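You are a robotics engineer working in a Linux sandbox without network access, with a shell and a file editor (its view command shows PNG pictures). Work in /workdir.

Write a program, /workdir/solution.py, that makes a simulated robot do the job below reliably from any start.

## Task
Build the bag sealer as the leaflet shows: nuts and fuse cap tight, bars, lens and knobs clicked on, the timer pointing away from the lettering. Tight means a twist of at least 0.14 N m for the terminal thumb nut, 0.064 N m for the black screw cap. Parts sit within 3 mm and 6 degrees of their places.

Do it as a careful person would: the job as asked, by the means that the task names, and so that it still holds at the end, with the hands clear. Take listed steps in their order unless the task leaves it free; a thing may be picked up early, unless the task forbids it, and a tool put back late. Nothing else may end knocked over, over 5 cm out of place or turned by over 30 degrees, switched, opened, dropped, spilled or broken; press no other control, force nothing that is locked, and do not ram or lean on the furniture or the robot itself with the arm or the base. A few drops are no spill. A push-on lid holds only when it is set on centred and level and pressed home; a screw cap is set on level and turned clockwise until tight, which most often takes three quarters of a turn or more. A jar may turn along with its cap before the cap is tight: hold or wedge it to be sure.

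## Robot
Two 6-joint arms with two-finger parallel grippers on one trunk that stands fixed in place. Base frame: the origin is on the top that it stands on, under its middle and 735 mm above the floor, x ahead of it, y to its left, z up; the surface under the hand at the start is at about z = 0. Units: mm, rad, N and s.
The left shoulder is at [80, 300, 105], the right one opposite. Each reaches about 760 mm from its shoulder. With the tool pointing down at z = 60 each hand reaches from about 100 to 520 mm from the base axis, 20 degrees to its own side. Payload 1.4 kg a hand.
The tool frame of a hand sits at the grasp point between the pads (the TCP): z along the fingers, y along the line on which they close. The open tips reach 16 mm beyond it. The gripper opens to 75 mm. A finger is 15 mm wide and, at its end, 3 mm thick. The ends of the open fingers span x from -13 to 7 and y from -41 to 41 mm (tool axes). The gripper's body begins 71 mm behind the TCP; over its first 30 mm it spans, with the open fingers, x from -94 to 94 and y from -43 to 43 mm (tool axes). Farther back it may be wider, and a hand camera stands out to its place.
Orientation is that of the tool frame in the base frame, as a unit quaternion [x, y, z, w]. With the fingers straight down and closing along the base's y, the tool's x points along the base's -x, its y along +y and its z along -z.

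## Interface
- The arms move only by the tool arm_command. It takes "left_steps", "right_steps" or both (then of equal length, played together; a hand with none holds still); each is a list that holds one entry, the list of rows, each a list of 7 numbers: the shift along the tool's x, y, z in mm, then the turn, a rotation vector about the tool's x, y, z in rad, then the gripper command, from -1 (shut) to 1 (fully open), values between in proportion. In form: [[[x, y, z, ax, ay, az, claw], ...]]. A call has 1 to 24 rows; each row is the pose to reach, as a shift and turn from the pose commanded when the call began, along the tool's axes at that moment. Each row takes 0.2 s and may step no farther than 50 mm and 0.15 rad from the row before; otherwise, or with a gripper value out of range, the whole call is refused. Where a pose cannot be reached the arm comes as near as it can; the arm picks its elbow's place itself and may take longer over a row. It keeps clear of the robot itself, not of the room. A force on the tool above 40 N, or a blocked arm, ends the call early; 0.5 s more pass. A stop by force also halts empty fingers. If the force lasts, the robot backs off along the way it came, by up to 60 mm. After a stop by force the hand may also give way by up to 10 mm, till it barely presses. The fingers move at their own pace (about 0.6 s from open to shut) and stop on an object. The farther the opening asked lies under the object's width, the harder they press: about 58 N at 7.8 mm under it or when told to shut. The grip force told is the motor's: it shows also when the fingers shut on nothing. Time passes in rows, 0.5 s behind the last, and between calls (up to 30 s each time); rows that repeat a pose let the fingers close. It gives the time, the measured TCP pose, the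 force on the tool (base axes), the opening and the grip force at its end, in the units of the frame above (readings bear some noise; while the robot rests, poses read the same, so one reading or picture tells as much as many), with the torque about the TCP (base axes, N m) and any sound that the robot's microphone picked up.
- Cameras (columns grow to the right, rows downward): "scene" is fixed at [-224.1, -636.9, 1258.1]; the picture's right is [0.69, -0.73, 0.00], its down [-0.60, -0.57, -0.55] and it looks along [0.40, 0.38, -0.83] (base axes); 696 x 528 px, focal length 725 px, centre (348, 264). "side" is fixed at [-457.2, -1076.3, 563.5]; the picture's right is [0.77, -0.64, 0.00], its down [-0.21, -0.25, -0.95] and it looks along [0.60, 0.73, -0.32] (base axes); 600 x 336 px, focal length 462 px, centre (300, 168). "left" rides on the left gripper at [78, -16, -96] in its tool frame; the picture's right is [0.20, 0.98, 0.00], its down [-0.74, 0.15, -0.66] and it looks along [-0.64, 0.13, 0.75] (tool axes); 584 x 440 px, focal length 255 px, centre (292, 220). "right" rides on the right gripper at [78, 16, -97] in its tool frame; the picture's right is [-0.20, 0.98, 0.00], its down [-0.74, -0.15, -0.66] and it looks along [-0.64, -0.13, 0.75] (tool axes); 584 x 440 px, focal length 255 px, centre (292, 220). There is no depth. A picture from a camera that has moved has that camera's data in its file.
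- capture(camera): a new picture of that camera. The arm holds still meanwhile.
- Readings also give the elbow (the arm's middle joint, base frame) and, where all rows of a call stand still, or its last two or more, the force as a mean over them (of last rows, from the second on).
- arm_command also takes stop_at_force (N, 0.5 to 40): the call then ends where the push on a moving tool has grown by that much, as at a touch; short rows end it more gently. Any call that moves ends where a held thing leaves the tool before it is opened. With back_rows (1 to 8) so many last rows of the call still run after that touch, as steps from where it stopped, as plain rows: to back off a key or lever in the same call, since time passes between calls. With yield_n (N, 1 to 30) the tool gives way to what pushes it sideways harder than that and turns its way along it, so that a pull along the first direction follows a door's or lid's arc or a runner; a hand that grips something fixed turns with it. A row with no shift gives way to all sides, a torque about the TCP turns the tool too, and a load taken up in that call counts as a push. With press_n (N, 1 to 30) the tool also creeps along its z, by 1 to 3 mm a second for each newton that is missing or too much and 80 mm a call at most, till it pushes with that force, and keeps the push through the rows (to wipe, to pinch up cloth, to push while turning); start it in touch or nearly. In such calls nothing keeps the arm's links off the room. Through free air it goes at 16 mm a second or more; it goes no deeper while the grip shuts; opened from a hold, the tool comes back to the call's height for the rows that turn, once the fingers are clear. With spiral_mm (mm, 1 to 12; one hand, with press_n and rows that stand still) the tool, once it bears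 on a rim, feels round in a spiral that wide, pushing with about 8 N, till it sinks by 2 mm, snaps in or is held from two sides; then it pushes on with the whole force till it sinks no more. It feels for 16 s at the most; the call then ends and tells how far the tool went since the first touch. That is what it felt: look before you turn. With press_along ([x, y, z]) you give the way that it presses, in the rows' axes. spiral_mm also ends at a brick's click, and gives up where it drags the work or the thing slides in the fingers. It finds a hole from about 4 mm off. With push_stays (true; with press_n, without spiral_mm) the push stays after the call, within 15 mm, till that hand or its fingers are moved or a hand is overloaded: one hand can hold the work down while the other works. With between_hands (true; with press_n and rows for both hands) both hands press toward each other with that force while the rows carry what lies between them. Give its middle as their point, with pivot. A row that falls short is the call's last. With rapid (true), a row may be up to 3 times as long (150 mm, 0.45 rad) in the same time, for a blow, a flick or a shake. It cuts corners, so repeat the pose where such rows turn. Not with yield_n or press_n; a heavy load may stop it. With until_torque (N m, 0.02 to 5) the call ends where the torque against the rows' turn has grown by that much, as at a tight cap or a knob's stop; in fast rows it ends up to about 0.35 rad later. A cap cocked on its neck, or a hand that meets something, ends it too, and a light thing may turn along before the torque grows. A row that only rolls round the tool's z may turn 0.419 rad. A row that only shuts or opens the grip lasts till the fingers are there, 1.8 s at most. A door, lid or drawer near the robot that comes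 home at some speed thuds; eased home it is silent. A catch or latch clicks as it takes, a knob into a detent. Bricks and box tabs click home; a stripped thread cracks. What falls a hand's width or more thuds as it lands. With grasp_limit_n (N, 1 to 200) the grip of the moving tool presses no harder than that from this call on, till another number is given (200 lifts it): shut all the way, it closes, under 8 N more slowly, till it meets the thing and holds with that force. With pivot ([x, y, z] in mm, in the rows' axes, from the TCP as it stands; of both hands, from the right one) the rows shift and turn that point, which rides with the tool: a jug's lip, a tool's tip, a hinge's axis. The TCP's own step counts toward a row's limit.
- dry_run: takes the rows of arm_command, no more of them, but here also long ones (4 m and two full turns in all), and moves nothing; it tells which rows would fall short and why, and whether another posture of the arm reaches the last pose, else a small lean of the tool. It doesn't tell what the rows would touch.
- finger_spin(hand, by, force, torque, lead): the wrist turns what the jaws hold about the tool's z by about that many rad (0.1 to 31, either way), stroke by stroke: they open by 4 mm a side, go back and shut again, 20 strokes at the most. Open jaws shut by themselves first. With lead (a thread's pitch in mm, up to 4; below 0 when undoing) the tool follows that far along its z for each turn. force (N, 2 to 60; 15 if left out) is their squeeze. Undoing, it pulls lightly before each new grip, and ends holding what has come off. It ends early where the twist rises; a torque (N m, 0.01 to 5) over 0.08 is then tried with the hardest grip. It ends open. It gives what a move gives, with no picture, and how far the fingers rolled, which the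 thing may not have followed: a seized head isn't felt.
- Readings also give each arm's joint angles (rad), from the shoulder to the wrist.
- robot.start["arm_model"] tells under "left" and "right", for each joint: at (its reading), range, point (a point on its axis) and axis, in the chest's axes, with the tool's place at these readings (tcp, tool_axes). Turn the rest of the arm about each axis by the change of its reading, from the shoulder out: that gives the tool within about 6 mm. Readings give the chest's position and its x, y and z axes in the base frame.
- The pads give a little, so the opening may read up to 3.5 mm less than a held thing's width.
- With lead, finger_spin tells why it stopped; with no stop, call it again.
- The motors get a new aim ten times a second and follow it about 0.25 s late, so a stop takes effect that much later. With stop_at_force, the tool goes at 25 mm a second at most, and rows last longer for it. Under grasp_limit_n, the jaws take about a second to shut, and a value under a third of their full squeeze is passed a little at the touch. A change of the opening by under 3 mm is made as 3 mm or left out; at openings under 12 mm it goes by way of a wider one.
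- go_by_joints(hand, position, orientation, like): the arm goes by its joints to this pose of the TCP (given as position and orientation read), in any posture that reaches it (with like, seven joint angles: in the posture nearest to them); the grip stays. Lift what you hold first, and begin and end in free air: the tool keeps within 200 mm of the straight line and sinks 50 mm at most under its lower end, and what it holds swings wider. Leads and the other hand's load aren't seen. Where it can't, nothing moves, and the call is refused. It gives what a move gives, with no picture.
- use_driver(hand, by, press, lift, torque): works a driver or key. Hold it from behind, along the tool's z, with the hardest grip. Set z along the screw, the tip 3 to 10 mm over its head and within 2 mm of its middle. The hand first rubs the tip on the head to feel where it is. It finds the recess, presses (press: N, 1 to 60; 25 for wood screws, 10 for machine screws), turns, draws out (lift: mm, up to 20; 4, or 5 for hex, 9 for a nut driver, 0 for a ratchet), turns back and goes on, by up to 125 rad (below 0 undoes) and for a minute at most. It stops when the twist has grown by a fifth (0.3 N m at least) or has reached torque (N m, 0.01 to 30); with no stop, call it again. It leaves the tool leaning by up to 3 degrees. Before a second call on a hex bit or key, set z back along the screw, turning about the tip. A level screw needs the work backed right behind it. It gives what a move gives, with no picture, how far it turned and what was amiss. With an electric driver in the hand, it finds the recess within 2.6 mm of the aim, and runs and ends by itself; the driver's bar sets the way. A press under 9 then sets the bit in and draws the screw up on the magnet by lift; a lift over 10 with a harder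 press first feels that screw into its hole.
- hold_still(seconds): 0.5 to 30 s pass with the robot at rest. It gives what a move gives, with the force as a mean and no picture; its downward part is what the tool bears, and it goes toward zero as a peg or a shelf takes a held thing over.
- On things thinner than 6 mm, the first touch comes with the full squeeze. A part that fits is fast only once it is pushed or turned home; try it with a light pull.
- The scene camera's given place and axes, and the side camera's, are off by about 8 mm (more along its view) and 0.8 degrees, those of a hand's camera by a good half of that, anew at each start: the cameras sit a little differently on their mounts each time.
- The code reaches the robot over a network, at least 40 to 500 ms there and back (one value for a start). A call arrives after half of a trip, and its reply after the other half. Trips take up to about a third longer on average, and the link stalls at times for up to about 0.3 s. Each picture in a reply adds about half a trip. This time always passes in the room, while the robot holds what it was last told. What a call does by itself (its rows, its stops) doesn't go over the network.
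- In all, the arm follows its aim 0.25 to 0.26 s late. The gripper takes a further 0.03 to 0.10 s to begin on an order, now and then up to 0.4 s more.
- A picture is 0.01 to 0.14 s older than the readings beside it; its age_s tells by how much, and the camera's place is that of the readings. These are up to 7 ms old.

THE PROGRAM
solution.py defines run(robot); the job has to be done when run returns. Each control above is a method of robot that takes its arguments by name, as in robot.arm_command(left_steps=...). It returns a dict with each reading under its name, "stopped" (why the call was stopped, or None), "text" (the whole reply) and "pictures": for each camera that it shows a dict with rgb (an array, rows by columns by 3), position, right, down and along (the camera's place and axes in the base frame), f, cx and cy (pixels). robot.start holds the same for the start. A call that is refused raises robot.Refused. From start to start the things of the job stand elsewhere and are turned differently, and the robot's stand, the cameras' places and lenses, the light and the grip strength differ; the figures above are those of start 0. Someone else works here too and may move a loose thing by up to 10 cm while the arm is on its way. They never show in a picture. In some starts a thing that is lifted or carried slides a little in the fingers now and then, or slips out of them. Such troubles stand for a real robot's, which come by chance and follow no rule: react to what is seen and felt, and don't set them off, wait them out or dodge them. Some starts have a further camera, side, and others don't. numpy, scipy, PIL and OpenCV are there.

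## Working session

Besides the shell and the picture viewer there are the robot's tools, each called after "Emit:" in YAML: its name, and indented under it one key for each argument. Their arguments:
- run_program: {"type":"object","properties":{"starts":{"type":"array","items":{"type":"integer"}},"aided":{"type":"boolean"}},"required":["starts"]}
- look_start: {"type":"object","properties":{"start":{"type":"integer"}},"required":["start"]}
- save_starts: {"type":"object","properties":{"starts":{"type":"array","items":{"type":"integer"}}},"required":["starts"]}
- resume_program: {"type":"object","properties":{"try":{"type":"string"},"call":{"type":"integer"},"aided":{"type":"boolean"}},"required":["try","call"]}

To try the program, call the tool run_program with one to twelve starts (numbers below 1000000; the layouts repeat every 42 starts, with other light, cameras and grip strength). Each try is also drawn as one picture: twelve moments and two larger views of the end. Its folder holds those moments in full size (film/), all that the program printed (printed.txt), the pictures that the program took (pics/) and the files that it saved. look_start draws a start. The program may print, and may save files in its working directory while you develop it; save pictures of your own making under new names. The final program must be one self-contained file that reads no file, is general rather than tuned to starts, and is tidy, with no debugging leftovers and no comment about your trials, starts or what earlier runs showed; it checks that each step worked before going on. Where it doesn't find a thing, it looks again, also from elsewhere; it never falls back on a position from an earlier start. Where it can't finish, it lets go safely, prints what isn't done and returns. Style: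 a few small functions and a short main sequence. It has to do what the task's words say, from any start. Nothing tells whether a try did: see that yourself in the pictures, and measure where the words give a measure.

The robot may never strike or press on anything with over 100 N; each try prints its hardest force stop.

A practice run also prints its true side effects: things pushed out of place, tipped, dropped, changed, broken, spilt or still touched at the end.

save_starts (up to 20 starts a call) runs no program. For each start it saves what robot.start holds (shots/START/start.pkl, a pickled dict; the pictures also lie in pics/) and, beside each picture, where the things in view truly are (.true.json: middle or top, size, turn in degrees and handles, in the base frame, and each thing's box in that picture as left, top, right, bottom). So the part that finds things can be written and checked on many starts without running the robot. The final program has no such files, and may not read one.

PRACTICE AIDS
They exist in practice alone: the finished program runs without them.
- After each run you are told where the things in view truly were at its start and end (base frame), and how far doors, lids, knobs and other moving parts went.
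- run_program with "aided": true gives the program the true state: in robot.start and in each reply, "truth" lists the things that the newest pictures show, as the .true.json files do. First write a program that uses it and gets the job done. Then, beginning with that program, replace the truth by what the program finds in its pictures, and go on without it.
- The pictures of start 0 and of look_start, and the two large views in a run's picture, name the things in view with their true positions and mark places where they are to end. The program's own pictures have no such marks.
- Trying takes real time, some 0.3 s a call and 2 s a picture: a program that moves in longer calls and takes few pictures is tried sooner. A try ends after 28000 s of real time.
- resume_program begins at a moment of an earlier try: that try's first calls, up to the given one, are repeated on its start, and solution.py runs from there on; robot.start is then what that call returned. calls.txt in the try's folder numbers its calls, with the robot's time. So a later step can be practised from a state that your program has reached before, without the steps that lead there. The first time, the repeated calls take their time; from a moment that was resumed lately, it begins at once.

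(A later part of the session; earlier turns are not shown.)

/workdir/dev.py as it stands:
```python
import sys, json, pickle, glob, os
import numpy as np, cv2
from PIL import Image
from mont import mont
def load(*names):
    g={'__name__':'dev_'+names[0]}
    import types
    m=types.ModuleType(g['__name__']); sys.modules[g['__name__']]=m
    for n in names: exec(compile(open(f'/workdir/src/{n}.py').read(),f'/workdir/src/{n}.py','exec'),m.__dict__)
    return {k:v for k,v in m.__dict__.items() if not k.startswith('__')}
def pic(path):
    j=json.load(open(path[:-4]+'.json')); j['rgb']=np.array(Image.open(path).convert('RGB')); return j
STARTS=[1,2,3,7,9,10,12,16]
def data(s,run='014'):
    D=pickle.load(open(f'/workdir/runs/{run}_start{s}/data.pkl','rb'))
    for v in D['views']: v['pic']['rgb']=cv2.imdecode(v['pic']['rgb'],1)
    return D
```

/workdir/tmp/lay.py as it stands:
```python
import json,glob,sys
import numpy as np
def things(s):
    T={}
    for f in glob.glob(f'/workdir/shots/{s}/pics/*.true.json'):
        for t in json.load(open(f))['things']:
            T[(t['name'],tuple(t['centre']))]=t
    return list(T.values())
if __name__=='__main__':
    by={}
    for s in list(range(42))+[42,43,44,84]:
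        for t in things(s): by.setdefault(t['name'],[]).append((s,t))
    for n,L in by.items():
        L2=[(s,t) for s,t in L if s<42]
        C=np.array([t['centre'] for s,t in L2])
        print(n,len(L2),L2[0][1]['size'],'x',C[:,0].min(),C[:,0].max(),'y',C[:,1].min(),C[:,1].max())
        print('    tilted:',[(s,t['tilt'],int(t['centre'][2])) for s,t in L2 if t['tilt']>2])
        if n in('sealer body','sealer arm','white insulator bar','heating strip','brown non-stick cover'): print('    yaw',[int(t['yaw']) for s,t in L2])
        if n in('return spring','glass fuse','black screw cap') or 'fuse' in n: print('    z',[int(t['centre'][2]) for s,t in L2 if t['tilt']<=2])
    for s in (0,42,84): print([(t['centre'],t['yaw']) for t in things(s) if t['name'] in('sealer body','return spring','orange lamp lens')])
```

```bash
cd /workdir && awk '/^== lever/{p=1} p' runs/040_start195/log.txt | grep -v -E "^ +(dry|settled|locate|measure|>>)" | cut -c1-170 | head -190
```

```text
== lever t 2960.1 cpu 577
plan lever left take 2.5 on 6.6 direct 12.7 spots 6 contact [40.   0.   3.5] tilt 0.0 inset 7
    see h40 [66.2] [-0.8 -2.2  1.7 -0.1  0.2 -0.4] miss [-0.7  3.4 38.4 -0.4 -0.2  0.2]
    see h14 [65.4 60.4] [-2.1 -1.7  3.4 -0.2  0.5 -0.3] miss [-0.5 -1.3 12.8  0.2 -0.7  0. ]
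    see h0 [66.5 62.8 62.5] [-2.8 -2.   2.7 -0.4  0.4 -0.3] miss [-0.4 -0.7  1.4  0.  -0.2  0.1]
  gap 25.5 width 25.4 49.8
plan lever right take 0.3 on 0.9 direct 1.2 spots 0 contact [60.   0.   3.5] tilt -15.0 inset 7
    see h40 [62.4] [-1.5 -2.1  0.2 -6.9  1.8  0.4] miss [11.9  0.2 40.1  6.5  1.5 -2.2]
    see h14 [62.2 58. ] [-0.8 -2.  -0.8 -6.9  1.5  0.1] miss [ 3.2  2.2 14.5  0.3  0.2  0. ]
    see h0 [55.8 59.9 53.3] [  1.9  -3.3  -4.8 -11.4  -0.    0.4] miss [-1.7 -0.3  3.7  4.5 -1.8 -1.3]
  gap 25.8 width 25.4 50.1
  miss [ 0.5 -1.8  4.7  0.5 -1.4  4.7] tilt 0.0 t 3070.0
    UNSETTLED 0.6 [1.5 2. ] extra [[0, 0, 5, 6, 0, -1], [0, -3, 0, -4, 0, -1], [0, -4, 0, 8, -4, -5], [-3, -4, 0, -21, -13, -4]]
  miss [-0.  -1.7  1.9 -0.  -1.6  2.4] tilt 0.5 t 3090.8
  miss [0.1 0.9 0.4 0.1 0.7 0.3] tilt 1.2 t 3103.3
  miss [-0.2  1.1 -0.  -0.2  1.2 -0. ] tilt 2.2 t 3106.6
  miss [0.7 0.7 0.6 0.7 0.9 0.9] tilt 0.4 t 3119.3
  lined [ 0.6  0.2 28.9] tilt 1.0 yaw 0.1 F [-1.1 -0.4 -2.2] gap 25.8
  entered [-0.2  0.2 21.6] tilt 0.7 yaw 0.0 F [-0.9  0.3 -0.1] gap 25.8
  slid [-5.1  3.7 12.4] tilt 1.6 yaw -0.1 F [ 0.6 -1.2  0.4] gap 25.8
  looked [-4.3  3.  12.2] tilt 1.4 yaw -0.3 F [ 0.6 -1.2  0.4] gap 25.8
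  miss [ 7.2 -1.  -5.1  7.  -1.  -4.4] tilt 0.8 t 3131.5
    UNSETTLED 6.3 [-1.1  0. ] extra [[0, 0, 0, 25, 0, 0], [0, 22, 0, 0, 0, 0], [0, -4, -4, 3, 16, -10], [3, 3, 2, -25, -12, -11]]
  miss [ 9.  -0.9 -7.7  7.9 -0.8 -2.3] tilt 5.2 t 3152.3
    UNSETTLED 5.1 [-0.8  0.3] extra [[2, -4, 0, 25, 10, 0], [2, 18, 2, 0, 0, 0], [-4, -4, -4, 3, 25, -10], [4, 11, 6, -25, -12, -11]]
    SLID 0.32 [-0.6 -0.5 -0.8 -1.5  8.6 -0.1]
  miss [ 7.8 -1.1 -9.2  6.5 -0.8 -1.9] tilt 7.3 t 3173.8
    SLID 0.21 [-1.4  0.5 -0.6  1.6  7.7 -0.1]
    SLID 0.21 [-0.5  0.4 -3.6  1.1  8.8  0.1]
  miss [  6.7  -0.6 -16.4   5.2  -0.2  -6.9] tilt 9.4 t 3190.2
    UNSETTLED 1.2 [1.7 2.2] extra [[0, 1, 2, 23, 9, -4], [0, 0, -4, 0, 0, 2], [-10, 1, -3, 15, 19, -5], [3, 11, 9, -25, -20, -12]]
  miss [ 1.  -0.1  0.3  0.9 -0.   0.7] tilt 0.5 t 3211.9
  over bed [0.7 0.4 5.9] tilt 0.6 yaw 0.0 F [-0.8 -0.4 -0.9] gap 25.5
  entered bed [-1.4 -0.6 -0.1] tilt 0.9 yaw -0.2 F [-3.3  3.8  1.2] gap 25.5
  rocked [0.  0.7 1. ] tilt 1.0 yaw 0.1 F [ 0.6 -0.1  2.1] gap 25.5
  rocked [-0.2 -0.4 -0.1] tilt 0.3 yaw -1.0 F [-3.1  1.7  1.5] gap 25.5
  rocked [-0.1 -1.   0.4] tilt 0.5 yaw -0.9 F [ 0.4 -0.7  2. ] gap 25.5
  bedded [-0.4  0.3 -1.3] tilt 1.8 yaw -0.8 F [-0.3  0.4  0.5] gap 25.5
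  inspect 0.45 0.46 [ 0.7  0.6 -1.2 -0.9 -0.5 -1. ] [ 3.8 -1.  -1.8 -7.6 -0.4 -0.8]
== pin t 3233.3 cpu 598
plan pin right take 0.6 on 6.1 direct 29.3 spots 119 contact [ 0  0 11] tilt 97.5 inset 11
    see h40 [75.1] [ 1.1 -0.6  2.2  0.7 -0.1  0. ] miss [-1.2 -0.5 39.9  0.3  0.4 -1.1]
    see h14 [74.6 75. ] [ 0.7  0.1  2.1  0.7 -0.2 -0. ] miss [-2.9  0.6 16.4 -0.3 -0.4 -0.2]
    see h0 [75.1 75.1 72.9] [ 1.1  0.2  2.7  0.6 -0.3 -0. ] miss [-0.3  0.4  0.5  0.1 -0.2  0.4]
  gap 16.7 width 17.4 50.0
plan pin right take 1.0 on 1.6 direct 2.6 spots 0 contact [ 0  0 11] tilt -97.5 inset 11
    see h40 [61.7] [ 0.   1.4 -0.4 -0.2  0.3  0. ] miss [ 5.4  1.6 38.5 -0.1  0.4  0. ]
    see h14 [61.3 61.1] [-0.6  1.8 -0.9 -0.   0.8  0. ] miss [ 1.5  1.  15.5 -0.   0.4  0.1]
    see h0 [61.1 61.2 59.1] [-0.8  1.3 -1.4  0.   1.  -0. ] miss [-0.6 -0.3  0.6 -0.2  0.3  0.4]
  gap 16.7 width 17.4 50.1
  miss [ 0.7  1.1 -2.6] tilt 1.5 t 3328.1
  miss [0.  0.4 1.5] tilt 0.7 t 3345.3
  lined [ 0.1 -4.2 48.8] tilt 0.6  F [-1.   1.5  0.9] gap 16.7
  entered [ 0.1  0.2 44.3] tilt 0.4  F [-1.1  0.   2.7] gap 16.7
  slid [-1.8 -0.3 43.2] tilt 1.5  F [-1.3  0.4  2.9] gap 16.7
  wiggled [-2.2 -0.9 41.1] tilt 0.6  F [-1.5  0.5  4.6] gap 16.7
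  slid [-3.4  0.6 38.5] tilt 1.2  F [-3.   1.1  2.5] gap 16.7
  slid [-2.7  0.3 38.1] tilt 0.8  F [-2.3  0.5  2.4] gap 16.7
  wiggled [-3.3 -0.5 36. ] tilt 0.5  F [-1.3  0.9  5.9] gap 16.7
  slid [-3.8  0.2 37.4] tilt 1.7  F [-0.4 -3.2  0.8] gap 16.7
  wiggled [-3.9 -0.8 34.6] tilt 1.1  F [-0.4  1.1  9.2] gap 16.7
  slid [-3.9  0.1 37.5] tilt 1.7  F [-0.5 -0.4  2.5] gap 16.7
  looked [-2.5  0.3 38.2] tilt 2.2  F [-0.5 -0.4  2.5] gap 16.7
  miss [ 1.7 -1.1  4.5] tilt 1.1 t 3373.3
    UNSETTLED 1.0 [4.4] extra [[3, -2, 4, -3, 2, -1], [0, 2, 0, 1, 3, -3], [-11, -3, -6, 16, 15, -5], [3, 3, 5, -12, -16, -10]]
  miss [-0.2  0.2  0.7] tilt 0.4 t 3393.6
  lined [ 0.5 -5.  49.6] tilt 1.2  F [-0.6  1.8  1.6] gap 16.7
  entered [ 0.5  0.5 44. ] tilt 0.4  F [-0.7  0.2  3.4] gap 16.7
  slid [ 0.5  0.2 44.1] tilt 1.3  F [-0.9  3.2  3.5] gap 16.7
  wiggled [ 0.3 -0.9 42.2] tilt 0.8  F [ 1.1 -1.7  1.9] gap 16.7
  slid [ 0.2  0.  43.8] tilt 1.7  F [ 1.1 -1.9 -0.9] gap 16.7
  wiggled [ 0.2 -1.4 40.8] tilt 1.2  F [ 0.3 -0.8  5.5] gap 16.7
  slid [ 0.1  0.2 44. ] tilt 1.7  F [-1.3  2.2  2.5] gap 16.7
  looked [ 1.4 -0.4 44.8] tilt 2.9  F [-1.3  2.2  2.5] gap 16.7
  miss [-4.8 -4.9  2.1] tilt 3.1 t 3413.6
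    UNSETTLED 2.8 [1.6] extra [[1, 0, 3, 0, 2, -1], [0, 4, -2, 3, 2, -4], [-10, -3, -6, 8, 11, -11], [3, 3, 5, -15, -14, -13]]
  miss [2.  2.3 2.3] tilt 1.7 t 3433.7
  miss [-0.3  0.5  1. ] tilt 0.1 t 3439.9
  miss [-0.1 -0.1  0.4] tilt 0.6 t 3450.1
  lined [ 0.5 -4.8 49.9] tilt 1.2  F [-0.4  1.   0.7] gap 16.7
  entered [ 0.3  1.2 44.3] tilt 0.6  F [-0.7  1.5  4.1] gap 16.7
  slid [-0.6  0.8 44.2] tilt 1.2  F [-1.   1.4  2.7] gap 16.7
  wiggled [-1.4 -0.1 41.9] tilt 0.7  F [-0.9  0.5  3.9] gap 16.7
  slid [-2.7  0.5 41.8] tilt 1.2  F [-3.   0.3  2.6] gap 16.7
  slid [-2.4  0.4 41.8] tilt 1.1  F [-1.8  0.1  2. ] gap 16.7
  wiggled [-3.5 -0.6 35.9] tilt 0.3  F [0.1 0.5 3.7] gap 16.7
  slid [-3.8  0.1 37.3] tilt 1.8  F [-2.4  0.1  2.2] gap 16.7
  slid [-3.4  0.1 37.1] tilt 1.6  F [-0.9 -2.2 -0.9] gap 16.7
  wiggled [-3.4 -0.5 35.6] tilt 1.2  F [0.4 0.2 3.4] gap 16.7
  slid [-3.2  0.3 37.7] tilt 1.6  F [-1.4 -0.1  1.3] gap 16.7
  wiggled [-3.4 -0.4 34.3] tilt 1.0  F [-1.1  0.1  6.4] gap 16.7
  slid [-1.8  0.5 37.1] tilt 1.6  F [-1.9  2.2  3.9] gap 16.7
  looked [-1.7 -0.  37.7] tilt 0.7  F [-1.9  2.2  3.9] gap 16.7
  miss [ 2.6 -3.   3.9] tilt 1.0 t 3486.5
  miss [-0.2  0.2 -0.3] tilt 0.1 t 3500.0
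  lined [ 0.2 -5.6 50.4] tilt 1.2  F [ 0.3  0.1 -0.8] gap 16.7
  entered [ 0.4  0.6 45. ] tilt 0.3  F [ 0.2 -0.   1.6] gap 16.7
  slid [ 0.4  1.6 44.7] tilt 1.0  F [-1.1  0.6  2.8] gap 16.7
  wiggled [ 0.2  0.6 43. ] tilt 0.6  F [ 0.9 -1.8  2.5] gap 16.7
  slid [ 0.3  1.4 44.6] tilt 1.6  F [-0.7  0.6  3. ] gap 16.7
  wiggled [-0.1 -0.1 42. ] tilt 1.0  F [-1.1  1.3  8.8] gap 16.7
  slid [-0.2  0.7 44.4] tilt 1.9  F [-0.4  0.6  1.9] gap 16.7
  looked [ 2.5  0.6 45.7] tilt 2.9  F [-0.4  0.6  1.9] gap 16.7
  miss [-5.3 -4.2  2.8] tilt 2.6 t 3520.2
  miss [ 1.3  0.9 -1.5] tilt 0.5 t 3524.6
    UNSETTLED 3.0 [0.3] extra [[0, 0, -1, -1, 1, 0], [0, 0, 1, -4, 2, 0], [-10, -7, -10, -2, 7, -7], [3, -5, -3, -15, -13, -12]]
  miss [-0.1 -0.5 -0.5] tilt 0.7 t 3544.8
  miss [0.  0.4 0.3] tilt 0.6 t 3549.2
  lined [-0.5 -5.5 49.8] tilt 1.4  F [ 0.9 -0.9  0.8] gap 16.7
  entered [-0.7  1.4 43. ] tilt 0.6  F [-1.1 -0.6  1.6] gap 16.7
  slid [-2.1  0.5 40.6] tilt 1.0  F [-1.6  1.1  2.4] gap 16.7
  slid [-1.9  0.4 36.6] tilt 0.9  F [-0.9  0.5 -0.4] gap 16.7
  slid [-2.3 -0.4 37.1] tilt 1.5  F [-2.5  0.5  2.6] gap 16.7
  wiggled [-2.3 -1.  35.3] tilt 0.9  F [-1.   0.8  4.8] gap 16.7
  slid [-2.3 -0.  37.3] tilt 1.5  F [-1.1 -1.2  0.5] gap 16.7
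  wiggled [-2.6 -1.2 33.9] tilt 0.8  F [ 0.7 -0.   7.9] gap 16.7
  slid [-3.  -0.3 37.1] tilt 1.7  F [-2.   1.2  3.8] gap 16.7
  looked [-2.4 -0.2 38.2] tilt 2.1  F [-2.   1.2  3.8] gap 16.7
  miss [ 3.6 -4.6  3.1] tilt 1.5 t 3573.1
  miss [ 0.3  0.1 -0.1] tilt 0.3 t 3585.1
  lined [-0.1 -5.5 50.2] tilt 1.3  F [ 0.1 -0.5  0.7] gap 16.7
  entered [ 0.2  0.  45.1] tilt 0.4  F [ 1.  -1.5  0.2] gap 16.7
  slid [ 1.   0.8 45.4] tilt 1.1  F [-2.1  3.2  4.9] gap 16.7
  wiggled [ 0.7  0.5 43.6] tilt 0.5  F [-1.5  1.4  4.6] gap 16.7
  slid [ 0.6  0.9 45.6] tilt 1.2  F [-0.3  1.6  3.1] gap 16.7
  wiggled [ 1.   0.2 42.3] tilt 0.4  F [-0.2  1.1  7.9] gap 16.7
  slid [ 0.3  0.6 44.9] tilt 1.6  F [ 0.6 -1.   0.4] gap 16.7
  looked [ 4.2  1.1 45.5] tilt 1.8  F [ 0.6 -1.   0.4] gap 16.7
  miss [-6.2 -3.4  2.5] tilt 1.9 t 3605.0
  miss [0.9 0.2 0.8] tilt 0.1 t 3609.2
  miss [ 0.3  0.2 -1.2] tilt 0.5 t 3619.0
  lined [-0.7 -5.7 51.1] tilt 0.9  F [ 0.7  0.  -0.8] gap 16.7
  entered [-0.7  1.  44.3] tilt 0.9  F [-0.7 -0.3  0.3] gap 16.7
  slid [-1.8  0.9 43.5] tilt 1.5  F [-1.3  1.3  3.2] gap 16.7
  wiggled [-2.  -0.7 41.2] tilt 0.9  F [-1.  -0.1  3.9] gap 16.7
  slid [-2.6 -0.2 41.9] tilt 1.2  F [-1.9  0.1  2.6] gap 16.7
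  wiggled [-2.8 -2.1 34.5] tilt 0.6  F [-0.7  0.3  6.7] gap 16.7
  slid [-3.5 -1.  37.2] tilt 1.8  F [-1.3 -0.3  2.7] gap 16.7
  slid [-2.6 -1.  37.2] tilt 1.6  F [-0.8 -1.1  0.7] gap 16.7
  wiggled [-2.4 -2.1 35.7] tilt 1.2  F [ 1.3 -1.6  0.3] gap 16.7
  slid [-2.8 -0.9 37.3] tilt 1.7  F [-1.5 -0.8  0.5] gap 16.7
  wiggled [-2.6 -2.1 34.1] tilt 0.9  F [-0.9  0.1  7.8] gap 16.7
  slid [-2.5 -0.9 37.2] tilt 1.7  F [-2.4 -0.1  1.8] gap 16.7
  looked [-2.4 -0.1 37.8] tilt 1.2  F [-2.4 -0.1  1.8] gap 16.7
  miss [-0.2 -5.3  3.8] tilt 1.0 t 3654.4
    UNSETTLED 1.8 [0.6] extra [[-2, 4, 0, 0, 3, 0], [0, -4, -2, 2, 3, -2], [-10, -15, -10, -6, 3, -13], [3, -5, -7, -6, -13, -9]]
  miss [ 0.8  1.4 -6.1] tilt 1.6 t 3674.7
  miss [ 0.4  0.3 -1.3] tilt 0.5 t 3686.5
  lined [-0.  -6.3 51.1] tilt 1.3  F [-0.8  0.9  0.4] gap 16.7
  entered [-0.4  2.2 42.9] tilt 0.7  F [-1.3  0.8  1.7] gap 16.7
  slid [-1.6  1.9 43. ] tilt 1.3  F [-2.1  1.6  2.2] gap 16.7
  wiggled [-2.5  0.9 40.2] tilt 0.7  F [-1.5  1.4  3.8] gap 16.7
  slid [-3.3  1.3 37.8] tilt 0.9  F [-0.3  1.   1. ] gap 16.7
  slid [-1.4  1.2 36.8] tilt 0.9  F [-2.1  0.5  2.1] gap 16.7
  wiggled [-1.4  0.2 35.2] tilt 0.4  F [-0.5  1.8  5.5] gap 16.7
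  slid [-2.3  0.9 36.8] tilt 1.9  F [-0.9  0.8  3.3] gap 16.7
  wiggled [-2.2 -0.5 33.8] tilt 1.3  F [-1.2  1.7  8.5] gap 16.7
  slid [-0.2  0.6 36.8] tilt 1.8  F [-1.   2.1  2.9] gap 16.7
  looked [-0.8 -0.7 37.7] tilt 1.4  F [-1.   2.1  2.9] gap 16.7
  miss [-0.4 -2.6  4.2] tilt 0.9 t 3715.8
  miss [-0.2  0.2 -0.2] tilt 0.3 t 3722.2
  lined [ 0.4 -5.2 50.3] tilt 0.9  F [-0.5  1.2  0.9] gap 16.7
  entered [ 0.3  2.2 42.8] tilt 1.0  F [ 0.1 -1.   0.9] gap 16.7
  slid [-0.1  0.9 38. ] tilt 0.5  F [ 0.6 -0.3 -0.5] gap 16.7
  slid [-0.1 -0.1 37.7] tilt 0.8  F [-2.3  2.   3.3] gap 16.7
  wiggled [-0.  -0.7 36. ] tilt 0.4  F [-0.8  1.5  4.6] gap 16.7
  slid [-1.1  0.2 37.4] tilt 1.7  F [-1.1 -0.1  1.6] gap 16.7
  wiggled [-1.1 -1.4 34.3] tilt 1.1  F [-0.7  0.2  8.5] gap 16.7
  slid [-1.5 -0.1 37. ] tilt 2.0  F [-1.4  1.   2.3] gap 16.7
  looked [-2.7 -0.2 37.9] tilt 2.4  F [-1.4  1.   2.3] gap 16.7
TROUBLE the pin does not go in
body 0.59 [258. 118.] -90
calibrated 0.3586448855609802
tray 0.94 [396. 460.] -81
tray 0.87 [ 342. -190.] -96
calibrated 0.6706725942096845
leaflet 0.79 [516. 100.] [518.8  98.9]
    still lever 0.42
    still pin 0.54
    still knob 0.69
    lever 0.43 3 0.43 bur 0.00 [245.1  68.5 115.2] 9
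    lever 0.27 9 0.27 bur 0.35 [211.1 198.3  18.5] 2
    lever -0.19 9 -0.19 bur 0.19 [203.4 185.5  17.3] 0
    lever -0.19 13 -0.19 bur 0.19 [207.4 225.5  17.3] 0
    lever -0.11 17 -0.11 bur 0.30 [407.5 364.7   7.7] 87
    lever -0.50 9 -0.50 bur 0.86 [214.5 138.1  14.3] 91
    lever -0.20 13 -0.20 bur 0.20 [209.4 245.5  17.3] 0
    lever 0.12 17 0.12 bur 0.12 [392.  367.6  10.9] 98
    lever -0.13 17 -0.13 bur 0.30 [419.4 372.1   7.8] 96
    lever -0.03 17 -0.03 bur 0.21 [416.4 366.3   8.8] 84
```

```bash
cd /workdir && sed -n 130,322p src/g_plan.py; grep -E "timer|calibrated|tray|body " runs/040_start199/log.txt | head -20
```

```text
                (x0, y0), (x1, y1) = np.clip([ends.min(0) - 1, ends.max(0) + 2], 0, self.size).astype(int)
                a, b, c, d = np.float32(solid.planes @ inv(thing.T) @ at(*self.corner)).T[..., None, None]
                x, y = np.ogrid[x0:x1, y0:y1]
                level = -(a * np.float32(x) + b * np.float32(y) + d) / np.where(abs(c) < 1e-4, 1e-4, c)
                upper = c.ravel() > -1e-4
                top, cells = level[upper].min(0), self.grown[0][x0:x1, y0:y1]
                np.maximum(cells, np.where(top >= level[~upper].max(0), top, 0), out=cells)

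    def heights(self, points, margin):
        """The height of all that lies within the margin of each point."""
        if margin not in self.grown:
            self.grown[margin] = cv2.dilate(self.grown[0], np.ones((2 * margin + 1,) * 2, np.uint8))
        cells = np.clip(points[..., :2] - self.corner + 0.5, 0, self.size - 1).astype(int)
        return self.grown[margin][cells[..., 0], cells[..., 1]]

    def gap(self, points, margin):
        return (points[..., 2] - self.heights(points, margin)).min(-1)

    def drop(self, part, T):
        """The pose moved straight down or up till the part just touches what is under it."""
        return at(0, 0, -self.gap(place(T, part.points), 0)) @ T

    def clearance(self, tools, gap, margin):
        """By how much the fingers keep the margin at each of the poses."""
        return self.gap(place(tools, finger_points(round(gap))), margin) - margin

    def headroom(self, arm, q, margin):
        """By how much the rest of the hand and the wrist keep the margin in each of the postures."""
        bulk = place(arm.forward(q), BULK), place(arm.forward(q * [1, 1, 1, 1, 1, 0]), MOTOR)
        return self.gap(np.concatenate(bulk, -2), margin) - margin

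    def leeway(self, arm, q, margin):
        """The least of the two, and of the same for what the hand holds."""
        tools = arm.forward(q)
        room = np.minimum(self.clearance(tools, arm.gap, margin), self.headroom(arm, q, max(margin, 7)))
        return np.minimum(room, self.gap(place(tools @ arm.hold, arm.load.points), margin) - margin) if arm.load else room

    def opening(self, tool, width):
        """The widest useful opening of the fingers round something this wide."""
        return next((width + extra for extra in (16, 12, 9) if self.clearance(tool, width + extra, 2) > -1), width + 6)


# ---------------------------------------------------------------- choosing grips and ways

PARKED, ASIDE = (25, 300, 175, 9, 0), (65, 260, 175, 7, 0)


def posture(arm, outward, radius, height, pitch, roll):
    """Joint angles for a hand that is swung outward from straight ahead, mirrored for the right arm."""
    T = at(*arm.chain.points[0, :2]) @ turn(Z, outward * arm.sign) @ at(radius, 0, height) @ turn(Y, -pitch) @ turn(Z, roll * arm.sign) @ DOWN
    return arm.chain.solve(T)[0][0]


def crowding(arm, q, other=None):
    """A cost that rises steeply as the hand comes near the foot or the upper arm of its own arm, or of the other where that stands aside."""
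    balls = place(arm.chain.forward(q), HAND[:, :3] * [1, arm.sign, 1])
    joints = other.chain.links(posture(other, *ASIDE)[None]) if other else arm.chain.links(q)
    foot, shoulder, elbow = joints[2].swapaxes(0, 1)[:3, :, None]
    to_foot = norm(np.maximum(abs(balls - foot * [1, 1, 0]) - [46, 97, 51], 0), axis=2)
    to_limb = [norm(balls - point, axis=2) - (41 if k else 50) for k, point in enumerate(np.linspace(shoulder, elbow, 12))]
    return np.exp((18 - (np.min([to_foot, *to_limb], 0) - HAND[:, 3]).min(1)) / 5)


def effort(arm, tools, ground, width, push=0):
    """How awkward each pose is for a hand that opens round something this wide, and pushes down; endless where it cannot."""
    lean = np.degrees(np.arccos(np.clip(-tools[..., 2, 2], -1, 1)))
    cost = (lean / 30) ** 2 + (tools[..., 2, 1] / 0.25) ** 2
    good = lean < 62
    for refused in arm.refused:
        good &= norm((tools - refused) * [1, 1, 1, 0.015], axis=(-2, -1)) > 0.15
    if good.any():
        q, room = arm.solve(tools[good], 1)
        if push:
            strain = -push * (tools[good][:, 2:3, :3] @ arm.chain.jacobian(q)[:, :3])[:, 0] / STIFFNESS
            room = np.minimum(room, arm.chain.solve(arm.chain.forward(q + strain))[1] + 0.06)
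            cost[good] += (norm(strain[:, 3:], axis=1) / 0.2) ** 4
        cost[good] += (0.25 / np.maximum(room, 0.01)) ** 2
        good[good] = room > 0.09
    if good.any():
        q = q[room > 0.09]
        cost[good] += crowding(arm, q) + crowding(arm, q, arm.other) + np.exp(np.minimum(2 - ground.headroom(arm, q, 7) / 2, 9))
        good &= cost < 60
    if good.any():
        tight = np.minimum(ground.clearance(tools[good], width, 1), ground.clearance(tools[good], width + 6, 1))
        cost[good] += 1.5 * (ground.clearance(tools[good], width + 12, 3) < -1) + 0.7 * (tight < 1.5) + (tight < 0) * (8 - 4 * tight)
        wide = finger_points(round(width + 12))
        cost[good] += 2.5 * (ground.gap(place(tools[good], wide[wide[:, 2] < -25]), 9) < 2)
        good[good] = tight > -3
    return np.where(good, cost, np.inf)


def options(arms, part, ground, *places):
    """For each arm and grip: which of the part's symmetric poses suits best at all of the places (pose, push), and its cost."""
    tools = part.symmetries @ np.array([grip.tool for grip in part.grips])[:, None]
    widths, cost = np.array([grip.width for grip in part.grips]), np.zeros((2, *tools.shape[:2]))
    for (k, arm), (T, push), width in itertools.product(enumerate(arms), places, set(widths)):
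        cost[k, widths == width] += effort(arm, T @ tools[widths == width], ground, width, push) / len(places)
    return places[0][0] @ part.symmetries[cost.argmin(2)], cost.min(2) + [grip.cost for grip in part.grips] + part.dislike


def resting_places(cell, part, ground, tilts):
    """Poses in which a part may be laid down for a new grip, on free and level spots all over the table."""
    yaws = lambda tilt: range(0, 360, 30) if tilt or len(part.symmetries) == 1 else range(0, 180, 180 if part.round else 30)
    ways = [turn(Z, yaw) @ turn(X, tilt) @ pose(-part.middle) for tilt in tilts for yaw in yaws(tilt)]
    corners = [place(thing.T, thing.shape.points)[:, :2] for thing in (cell.body, *cell.trays)]
    table = ConvexHull(np.vstack([*corners, [(40, -330), (40, 330)]])).equations
    shifts = np.array(sorted(itertools.product(range(-48, 49, 12), range(-72, 73, 24), [0]), key=norm))
    for way, x, y in itertools.product(ways, (190, 290, 390), (-330, -160, 0, 160, 330)):
        spots, points = shifts + [x, y, 0], place(way, part.points)
        under, level = spots[:, None] + points * [1.3, 1.3, 0], cell.level(spots)
        free = (cell.level(under) == level[:, None]).all(1) & (ground.heights(under, 10).max(1) < level + 2)
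        free &= (under[:, ::4, :2] @ table[:, :2].T + table[:, 2] < 5).all((1, 2))
        free &= ((level < DECK) | (way[2, 2] > 0.9)) & (norm(abs(spots) - cell.arms[0].chain.points[0], axis=1) > 175)
        for k in np.flatnonzero(free)[:1]:
            yield at(*spots[k, :2], level[k] - points[:, 2].min()) @ way


def rolling_move(cell, part, ground):
    """A move that lays a long part down so aslant that it falls a quarter turn nearer to upright."""
    starts, taking = options(cell.arms, part, ground, (part.T, 0))
    moves = []
    for T, roll in itertools.product(resting_places(cell, part, ground, [90 * (part.T[2, 2] < -0.7)]), (-30, 30)):
        ends, putting = options(cell.arms, part, ground, (at(0, 0, 9) @ T @ pose(part.middle) @ turn(X, roll) @ pose(-part.middle), 0))
        k, g = np.unravel_index((taking + putting).argmin(), taking.shape)
        moves.append(((taking + putting)[k, g], cell.arms[k], part.grips[g], starts[k, g], ends[k, g], False))
    cost, *best = min(moves, key=lambda move: move[0], default=[np.inf])
    log('plan',part.name,best and best[0].side,'roll %.1f'%cost,len(moves))
    if np.isinf(cost):
        raise Trouble(f"no hand can turn the {part.name} upright")
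    return best


def plan(cell, part):
    """The first move on the cheapest way to the seat: arm, grip, the part's pose as taken and as put, and whether that is the seat."""
    ground = cell.ground(part)
    if part.rolls and part.T[2, 2] < 0.7:
        return rolling_move(cell, part, ground)
    starts, taking = options(cell.arms, part, ground, (part.T, 0))
    home = (part.goal, 28) if part.clicks else (part.goal @ at(0, 0, part.stop), 0)
    ends, seating = options(cell.arms, part, ground, home, (part.goal @ at(0, 0, part.depth + 3), 0))
    onward = seating = seating + np.where([grip.final for grip in part.grips], 0, np.inf)
    tilts = [0] if part.rolls else [tilt for tilt in part.rests if tilt < 100 and (part.name, tilt) != ("fuse", 0)]
    direct = (taking + seating).min() <= taking.min() + 6
    spots = [] if direct else [options(cell.arms, part, ground, (T, 0)) for T in resting_places(cell, part, ground, tilts)]
    if spots:
        poses, costs = map(np.array, zip(*spots))
        slants = np.arange(-5, 6) if part.name == "bar" else np.arange(-3, 4)
        putting = np.array([np.roll(costs.reshape(len(spots), 2, -1, len(TILTS)), -k, 3).reshape(costs.shape) + 3.4 * abs(k / slants[-1]) ** 3 for k in slants])
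        for _ in range(3):
            via = putting + 4 + (costs + onward).min((1, 2))[:, None, None]
            onward = np.minimum(seating, via.min((0, 1)))
    k, g = np.unravel_index((taking + onward).argmin(), taking.shape)
    log('plan',part.name,cell.arms[k].side,'take %.1f on %.1f direct %.1f'%(taking[k,g],onward[k,g],(taking+seating).min()),'spots',len(spots),'contact',part.grips[g].contact,'tilt',TILTS[g%len(TILTS)],'inset %.0f'%(inv(part.grips[g].tool)@np.r_[part.grips[g].contact,1])[2])
    if not np.isfinite(taking + onward)[k, g]:
        raise Trouble(f"no hand can get the {part.name} to its place")
    arm, grip = cell.arms[k], part.grips[g]
    if seating[k, g] <= onward[k, g]:
        return arm, grip, starts[k, g], part.goal @ inv(home[0]) @ ends[k, g], True
    choices = []
    for slant, spot in np.transpose(np.unravel_index(via[:, :, k, g].argsort(None)[:12], via.shape[:2])):
        other = g - g % len(TILTS) + (g + slants[slant]) % len(TILTS)
        T = poses[spot, k, other] @ part.grips[other].tool @ inv(grip.tool)
        T = pose((poses[spot, k, other] - landed(cell, part, T))[:3, 3] * [1, 1, 0]) @ T
        choices.append((via[slant, spot, k, g] + effort(arm, T @ grip.tool[None], ground, grip.width)[0], T))
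    return arm, grip, starts[k, g], min(choices, key=lambda choice: choice[0])[1], False


def checked_plan(cell, part):
    """The best move whose poses the robot says that it can reach."""
    for _ in range(80):
        arm, grip, start, end, final = chosen = plan(cell, part)
        for T in (start, end, end @ at(0, 0, part.depth + 3))[:2 + final]:
            cell.make_way(arm, T @ grip.tool)
            if not arm.reaches(cell.route(arm, arm.raised(T @ grip.tool, 40)), T @ grip.tool, grip.width + 12):
                break
        else:
            return chosen
    raise Trouble(f"no hand can reach the {part.name}")


def best_stroke(cell, part):
    """The arm, and the longest clockwise run of its hand's poses round a part that is to be screwed down."""
    ground, runs = cell.ground(part), []
    for arm, grip in itertools.product(cell.arms, part.grips[:2 * len(TILTS)]):
        tools = part.goal @ at(0, 0, 3) @ turn(Z, -np.arange(0, 720, 7.5)) @ grip.tool
        cost = np.tile(effort(arm, tools[:48], ground, grip.width + 6), 2)
        for good, run in itertools.groupby(range(96), key=lambda k: cost[k] < 6):
            run = list(run)[:24]
            if good:
                runs.append((len(run) - 3 * (cost[run].mean() + 5 * grip.cost), arm, grip, tools[run]))
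    if not runs or len(max(runs, key=lambda run: run[0])[3]) < 4:
        raise Trouble(f"no hand can turn the {part.name}")
    return max(runs, key=lambda run: run[0])[1:]
body 0.62 [262. 128.] -105
  way body ['0.735', '0.244']
calibrated 0.7324115965265149
tray 0.61 [354. 432.] -90
tray 0.85 [ 338. -214.] -90
calibrated 0.7471953520458395
  way tray ['0.516', '0.439']
  way tray ['0.639', '0.567']
    timer 0.75 14 0.75 bur 0.00 [ 321.4 -233.7   13.8] 1
      bore timer 0 -1.08e-05
      down timer True 1.4 1.3  0.74 0.72
== timer t 1403.5 cpu 175
```

```bash
cd /workdir && awk '/TROUBLE the pin does not go in/{p=1} p' runs/040_start195/log.txt | grep -v -E "^ +(dry|settled|>>)" | cut -c1-150 | tail -n +22 | head -90; cat src/b_kin.py; ls runs/040_start199/*.pkl | grep survey; ls tmp/*.py | head -80 | tr '\n' ' '
```

```text
    lever -0.12 18 -0.12 bur 0.39 [290.7  83.6  59.2] 173
    lever -0.11 26 -0.11 bur 0.30 [407.5 364.7   7.7] 87
    lever 0.04 18 0.04 bur 0.12 [279.7 165.8  81.4] 13
    lever 0.11 26 0.11 bur 0.17 [392.3 367.5  11.6] 6
    lever 0.11 26 0.11 bur 0.05 [424.  362.5  21.5] 77
    lever -0.03 26 -0.03 bur 0.21 [416.4 366.3   8.8] 84
    lever 0.16 18 0.16 bur 0.07 [295.4 334.6  23.9] 11
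    lever 0.09 26 0.09 bur 0.06 [451.6 374.   21.1] 99
    lever -0.05 18 -0.05 bur 0.27 [285.  311.3  64.6] 95
      down pin True 1.7 1.4  0.54 0.54
      down knob True 0.4 2.5  0.69 0.69
TROUBLE the lever is not to be seen
body 0.59 [256. 120.] -87
calibrated 0.3485127811839908
tray 0.96 [394. 458.] -81
tray 0.87 [ 342. -190.] -96
calibrated 0.6647173504319043
leaflet 0.80 [514. 102.] [517.5 100.1]
    lever 0.43 3 0.43 bur 0.00 [243.7  84.2 113. ] 9
    lever 0.17 17 0.17 bur 0.05 [442.2 376.6  14.1] 96
    lever -0.14 13 -0.14 bur 0.48 [214.1 193.5  16.5] 1
    lever -0.23 13 -0.23 bur 0.42 [217.7 139.2  64.8] 81
    lever 0.18 17 0.18 bur 0.05 [391.5 366.3  12. ] 174
    lever -0.06 17 -0.06 bur 0.25 [391.8 369.2   8.8] 6
    lever -0.15 10 -0.15 bur 0.26 [460.7 381.6   5.9] 3
    lever 0.04 17 0.04 bur 0.18 [216.7 126.5  70.2] 16
    lever -0.44 23 -0.44 bur 0.44 [210.6 227.5  17.3] 0
    lever -0.07 11 -0.07 bur 0.22 [477.7 384.4   7.6] 5
    pin 0.10 3 0.10 bur 0.00 [298.3 -20.5  93. ] 90
    pin 0.60 25 0.60 bur 0.00 [ 287.7 -181.3   15. ] 90
    knob 0.68 14 0.68 bur 0.00 [ 388.4 -263.7   20.3] 0
      down lever False 8.6 4.1  0.44 0.24
      down pin True 0.1 0.2  0.62 0.62
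      down knob True 0.5 2.7  0.68 0.68
plan lever left take 1.0 on 1.2 direct 2.3 spots 0 contact [60.   0.   3.5] tilt -22.5 inset 7
    see h40 [48.4] [-1.3  3.7  9.   0.2  3.9 -0.3] miss [ 6.9 -4.3 33.6  0.4 -3.9  0.1]
    see h14 [53.  43.9] [-5.5  5.6 12.6  1.9  3.7 -0.8] miss [-0.5 -1.6 10.4  1.9  0.  -0.7]
    see h0 [51.9 44.  46.8] [-5.7  5.6 11.5  2.1  3.2 -0.8] miss [-0.4  0.2  0.6 -0.1  0.4 -0.2]
  gap 25.5 width 25.4 49.7
    measure 0.63 [ 1.  -0.8  4.9  3.4 -4.1  2.8]
    locate 0.74 [-1.1  0.7  0.5 -0.   0.2  0. ]
    measure 0.63 [ 1.9 -0.7  5.2  1.8 -0.9  2. ]
    locate 0.76 [-1.7  0.9 -0.7  0.1  0.   0. ]
    measure 0.64 [ 1.8 -0.7  5.1  1.7 -0.9  2. ]
  miss [-0.6 -3.5  5.7 -0.6 -3.   4.4] tilt 1.5 t 4128.8
    UNSETTLED 1.8 [0.6 0.8] extra [[-1, 9, 6, -2, 0, 0], [0, 0, 0, 0, 2, 0], [-10, -1, -9, -14, -9, -14], [-3, 25, 9, -19, -3, -11]]
    locate 0.77 [ 0.7 -0.  -0.1 -0.   0.2  0. ]
    measure 0.62 [ 1.1 -0.8  4.9  3.3 -4.   3. ]
  miss [ 0.3 -2.9 -3.2  0.2 -1.2 -0.4] tilt 3.2 t 4149.0
    UNSETTLED 0.7 [0.6 1.3] extra [[0, 0, 4, 0, 0, 0], [1, 3, 0, 25, 22, 1], [-10, -1, -9, -14, -9, -18], [-3, 25, 9, -19, 13, -21]]
    locate 0.75 [ 0.2 -0.6  0.7  0.1  0.   0.1]
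    measure 0.67 [ 1.5 -0.7  5.2  1.1 -0.1  1.8]
  miss [-0.   2.6  7.4  0.2  0.7  4.2] tilt 3.7 t 4169.3
    locate 0.74 [-0.   0.6 -0.2  0.  -0.1 -0.2]
    measure 0.63 [ 0.9 -0.8  5.   3.2 -3.7  2.8]
  miss [ 0.4 -2.7 -5.4  0.3 -0.8 -1.9] tilt 3.9 t 4185.1
    locate 0.75 [-0.2 -0.  -0.3 -0.   0.  -0.1]
    measure 0.68 [ 1.6 -0.7  5.2  1.7 -1.   2. ]
  miss [-0.7  2.5  5.8 -0.6  1.   2.7] tilt 3.3 t 4189.7
TROUBLE the lever does not come over its place
    measure 0.65 [ 1.  -0.8  4.9  3.5 -4.3  2.9]
end t 4237.8 cpu 783.154208424


# ---------------------------------------------------------------- kinematics

JOINTS = [0, 1, 3, 4, 5, 6]
DOWN = turn(Y, 180)


class Chain:
    """One arm: a swivel, three parallel joints and a wrist of two crossing axes."""

    def __init__(self, model, chest):
        self.zero = np.array(model["at"])[JOINTS]
        self.limits = np.array(model["range"])[JOINTS]
        self.axes = unit(np.array(model["axis"])[JOINTS])
        self.points = np.array(model["point"])[JOINTS] + chest
        self.tool = pose(np.add(model["tcp"], chest), Rotation.from_matrix(np.transpose(model["tool_axes"])).as_rotvec())
        square = np.r_[0, self.zero[1:4], np.pi / 2, 0]
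        self.tool, self.axes, self.points = self.links(square)
        self.zero = square
        along = np.linalg.lstsq(np.c_[self.axes[4], -self.axes[5]], self.points[5] - self.points[4], rcond=None)[0]
        self.wrist = self.points[4] + along[0] * self.axes[4]

    def links(self, q):
        """The tool's pose, and each joint's axis and a point on it."""
        T, axes, points = np.broadcast_to(np.eye(4), q.shape[:-1] + (4, 4)), [], []
        for axis, point, change in zip(self.axes, self.points, (q - self.zero).T):
            axes.append(T[..., :3, :3] @ axis)
            points.append(T[..., :3, :3] @ point + T[..., :3, 3])
            T = T @ pose(point, np.multiply.outer(change, axis)) @ pose(-point)
        return T @ self.tool, np.stack(axes, -2), np.stack(points, -2)

    def jacobian(self, q):
        """Twist of the tool, in its own axes, for each joint."""
        T, axes, points = self.links(q)
        R = T[..., :3, :3]
        return np.concatenate([np.cross(axes, T[..., None, :3, 3] - points) @ R, axes @ R], -1).swapaxes(-1, -2)

    def forward(self, q):
        return self.links(q)[0]

    def solve(self, poses):
        """Joint angles for many poses, and how far each is inside the joints' ranges."""
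        M = np.reshape(poses, (-1, 4, 4)) @ inv(self.tool)
        wrist = M[:, :3, :3] @ self.wrist + M[:, :3, 3]
        out = wrist - self.points[0]
        swivel = np.arctan2(out[:, 1], out[:, 0])
        R = (pose(turn=np.outer(-swivel, Z)) @ M)[:, :3, :3]
        basis = Rotation.from_matrix(np.c_[self.axes[4], self.axes[1], np.cross(self.axes[4], self.axes[1])])
        pitch, lean, roll = (basis.inv() * Rotation.from_matrix(R) * basis).as_euler("YXZ").T
        flat = lambda v: v[..., 0] - 1j * v[..., 2]
        shoulder, elbow, hand = flat(self.points[1:4] - self.points[0])
        reach = np.hypot(out[:, 0], out[:, 1]) - 1j * out[:, 2] - shoulder
        reach -= (flat(self.wrist - self.points[0]) - hand) * np.exp(1j * pitch)
        upper, fore = elbow - shoulder, hand - elbow
        cosine = (abs(reach) ** 2 - abs(upper) ** 2 - abs(fore) ** 2) / (2 * abs(upper * fore))
        bend = np.arccos(np.clip(cosine, -1, 1)) - np.angle(fore / upper)
        lift = np.angle(reach / (upper + fore * np.exp(1j * bend)))
        roll *= np.sign(basis.apply(Z) @ self.axes[5])
        q = self.zero + np.c_[swivel * self.axes[0, 2], lift, bend, pitch - lift - bend, lean, roll]
        room = np.minimum(q - self.limits[:, 0], self.limits[:, 1] - q).min(1)
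        return q, np.minimum(room, 3 * (1 - abs(cosine)))
runs/040_start199/survey1.pkl
tmp/allseek.py tmp/bodyfit.py tmp/bodyfit2.py tmp/bodyfit3.py tmp/c1.py tmp/c_see_025.py tmp/cal1.py tmp/cal2.py tmp/cal3.py tmp/cal4.py tmp/cal5.py tmp/cams2.py tmp/cells.py tmp/chk.py tmp/close.py tmp/col0.py tmp/col1.py tmp/col2.py tmp/col3.py tmp/common.py tmp/cover.py tmp/crops.py tmp/det0.py tmp/det1.py tmp/det2.py tmp/ed.py tmp/edit1.py tmp/edit12.py tmp/edit14.py tmp/edit2.py tmp/ev.py tmp/ev2.py tmp/final.py tmp/final_039.py tmp/fing0.py tmp/fing1.py tmp/fing2.py tmp/fing3.py tmp/fing4.py tmp/fing5.py tmp/fing6.py tmp/fing7.py tmp/fing8.py tmp/fr1.py tmp/fr2.py tmp/last.py tmp/lay.py tmp/leaf.py tmp/leaf2.py tmp/lens1.py tmp/lens2.py tmp/mos.py tmp/offline.py tmp/one.py tmp/p1.py tmp/p2.py tmp/p3.py tmp/p4.py tmp/partfit.py tmp/pick.py tmp/plan1.py tmp/play1.py tmp/plot.py tmp/rect.py tmp/refit.py tmp/refit2.py tmp/refit3.py tmp/refit4.py tmp/refit5.py tmp/selfc.py tmp/selfc2.py tmp/sp1.py tmp/sp2.py tmp/sp3.py tmp/sp4.py tmp/sv.py tmp/t1.py tmp/t10.py tmp/t11.py tmp/t12.py 
```

```bash
cd /workdir; free -m; cat /sys/fs/cgroup/memory.max /sys/fs/cgroup/memory.peak /sys/fs/cgroup/memory.events 2>/dev/null; ls -la --time-style=full-iso runs/040_start199/survey1.pkl; ls -la --time-style=full-iso runs/040_start199/pics | sort -k6,7 | sed -n '1,4p;60,76p' | cut -c30-; cat tmp/offline.py; cat tmp/plan1.py | head -30; grep -h "^plan timer" runs/0[34]*/log.txt | grep -v "spots 0" | head
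```

```text
               total        used        free      shared  buff/cache   available
Mem:            3984         376        3625          13         213        3608
Swap:              0           0           0
-rw-r--r-- 1 agent agent 2215020 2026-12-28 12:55:18.468053053 +0000 runs/040_start199/survey1.pkl

91 1970-01-01 00:00:00.000000000 +0000 515_right.json
92 1970-01-01 00:00:00.000000000 +0000 608_right.json
92 1970-01-01 00:00:00.000000000 +0000 662_right.json
96 1970-01-01 00:00:00.000000000 +0000 074_right.json
96 1970-01-01 00:00:00.000000000 +0000 100_right.json
96 1970-01-01 00:00:00.000000000 +0000 107_right.json
96 1970-01-01 00:00:00.000000000 +0000 110_right.json
96 1970-01-01 00:00:00.000000000 +0000 193_left.json
96 1970-01-01 00:00:00.000000000 +0000 239_left.json
96 1970-01-01 00:00:00.000000000 +0000 247_left.json
96 1970-01-01 00:00:00.000000000 +0000 251_left.json
96 1970-01-01 00:00:00.000000000 +0000 406_left.json
96 1970-01-01 00:00:00.000000000 +0000 409_left.json
96 1970-01-01 00:00:00.000000000 +0000 412_left.json
96 1970-01-01 00:00:00.000000000 +0000 562_left.json
96 1970-01-01 00:00:00.000000000 +0000 573_left.json
96 1970-01-01 00:00:00.000000000 +0000 587_right.json
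96 1970-01-01 00:00:00.000000000 +0000 649_right.json
96 1970-01-01 00:00:00.000000000 +0000 654_right.json
96 1970-01-01 00:00:00.000000000 +0000 671_right.json
import sys,time; sys.path.insert(0,'/workdir'); sys.path.insert(0,'/workdir/tmp')
from dev import *
from lay import things as truth_of
def log(*a): print(*a)
globals().update(load('a_geom','b_kin','c_see','d_models','e_cal','f_arm','g_plan','x_truth'))
np.set_printoptions(suppress=True,linewidth=200,precision=2)
class FakeRobot:
    def __init__(s,n): s.start=pickle.load(open(f'/workdir/shots/{n}/start.pkl','rb'))
exec(open('/workdir/tmp/offline.py').read())
LIFT=turn(Y,-9.5)
GO={'insulator':[SEAL],'strip':[SEAL@at(0,0,22)],'nut':[SEAL@at(-82,0,26),SEAL@at(82,0,26)],'cover':[SEAL],'bar':[SEAL@at(0,18.8,1.4),SEAL@at(0,-18.8,1.4)],'spring':[SPRING_PEG],'fuse':[HOLDER@at(0,0,2)],'timer':[DIAL@at(0,0,1.8)],'lens':[LAMP],'cap':[HOLDER@at(0,0,6)],'lever':[HINGE@LIFT],'pin':[HINGE@at(0,-19.6)@turn(X,90)],'knob':[HINGE@LIFT@at(262,0,10.5)]}
for s in map(int,sys.argv[1:]):
    t0=time.time(); R=FakeRobot(s); K=Filter(); arms=[Arm(R,a,K) for a in('left','right')]; TT=truth_of(s); P=parts(); seen={}
    for p in P:
        L=[t for t in TT if t['name']==NAMES[p.name]]; k=seen[p.name]=seen.get(p.name,-1)+1; p.k=k
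        if k<len(L): p.T=guess(p,L[k])
    by={p.name:p for p in P}; b=[t for t in TT if t['name']=='sealer body'][0]; B=at(*b['centre'][:2])@turn(Z,b['yaw'])
    W=[Thing('body',body_shape(),T=B),Thing('x',Shape([rod(55,0,400,BLACK,at(30,-20)),rod(50,0,300,BLACK,at(60,300)),rod(50,0,300,BLACK,at(60,-300))]),T=np.eye(4))]
    flat=lambda T:at(*T[:2,3])@turn(Z,np.degrees(np.arctan2(T[1,0],T[0,0])))
    if by['strip'].T is not None: W.append(Thing('blue',tray_shape(BLUE),T=flat(by['strip'].T)@at(0,-32)))
    if by['fuse'].T is not None: W.append(Thing('grey',tray_shape(GREY),T=flat(by['fuse'].T)@at(65,80)))
    out=[]
    for p in P:
        goal=B@GO[p.name][p.k]
        if p.T is None: out.append(p.name[:3]+':?'); continue
        G=Ground(W+[q for q in P if q is not p and q.T is not None]); res=[]
        for A in arms:
            a=options(A,p,p.T,G)[1]; c=options(A,p,goal,G)[1]; res.append(((a+c).min(),a.min(),c.min(),p.grips[(a+c).argmin(),2]))
        res=np.array(res); k=res[:,0].argmin(); f=lambda x:'%.0f'%x if x<99 else '-'
        out.append(p.name[:3]+':'+('LR'[k]+f(res[k,0]) if res[k,0]<9 else '(%s|%s>%s)'%(f(res[k,0]),f(res[:,1].min()),f(res[:,2].min()))))
        p.T=goal
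    print(s,' '.join(out),flush=True)
print(time.time()-t0)
plan timer right take 0.4 on 5.9 direct inf spots 315 contact [ 0  0 11] tilt 0.0 inset 11
plan timer right take 0.5 on 5.7 direct inf spots 286 contact [ 0  0 11] tilt -7.5 inset 11
plan timer right take 0.7 on 5.7 direct 7.5 spots 232 contact [ 0  0 11] tilt -7.5 inset 11
plan timer right take 0.5 on 5.9 direct 8.1 spots 324 contact [ 0  0 11] tilt 0.0 inset 11
plan timer right take 1.2 on 6.7 direct 8.5 spots 324 contact [ 0  0 11] tilt 15.0 inset 11
plan timer right take 0.5 on 6.0 direct 7.1 spots 316 contact [ 0  0 11] tilt -7.5 inset 11
```

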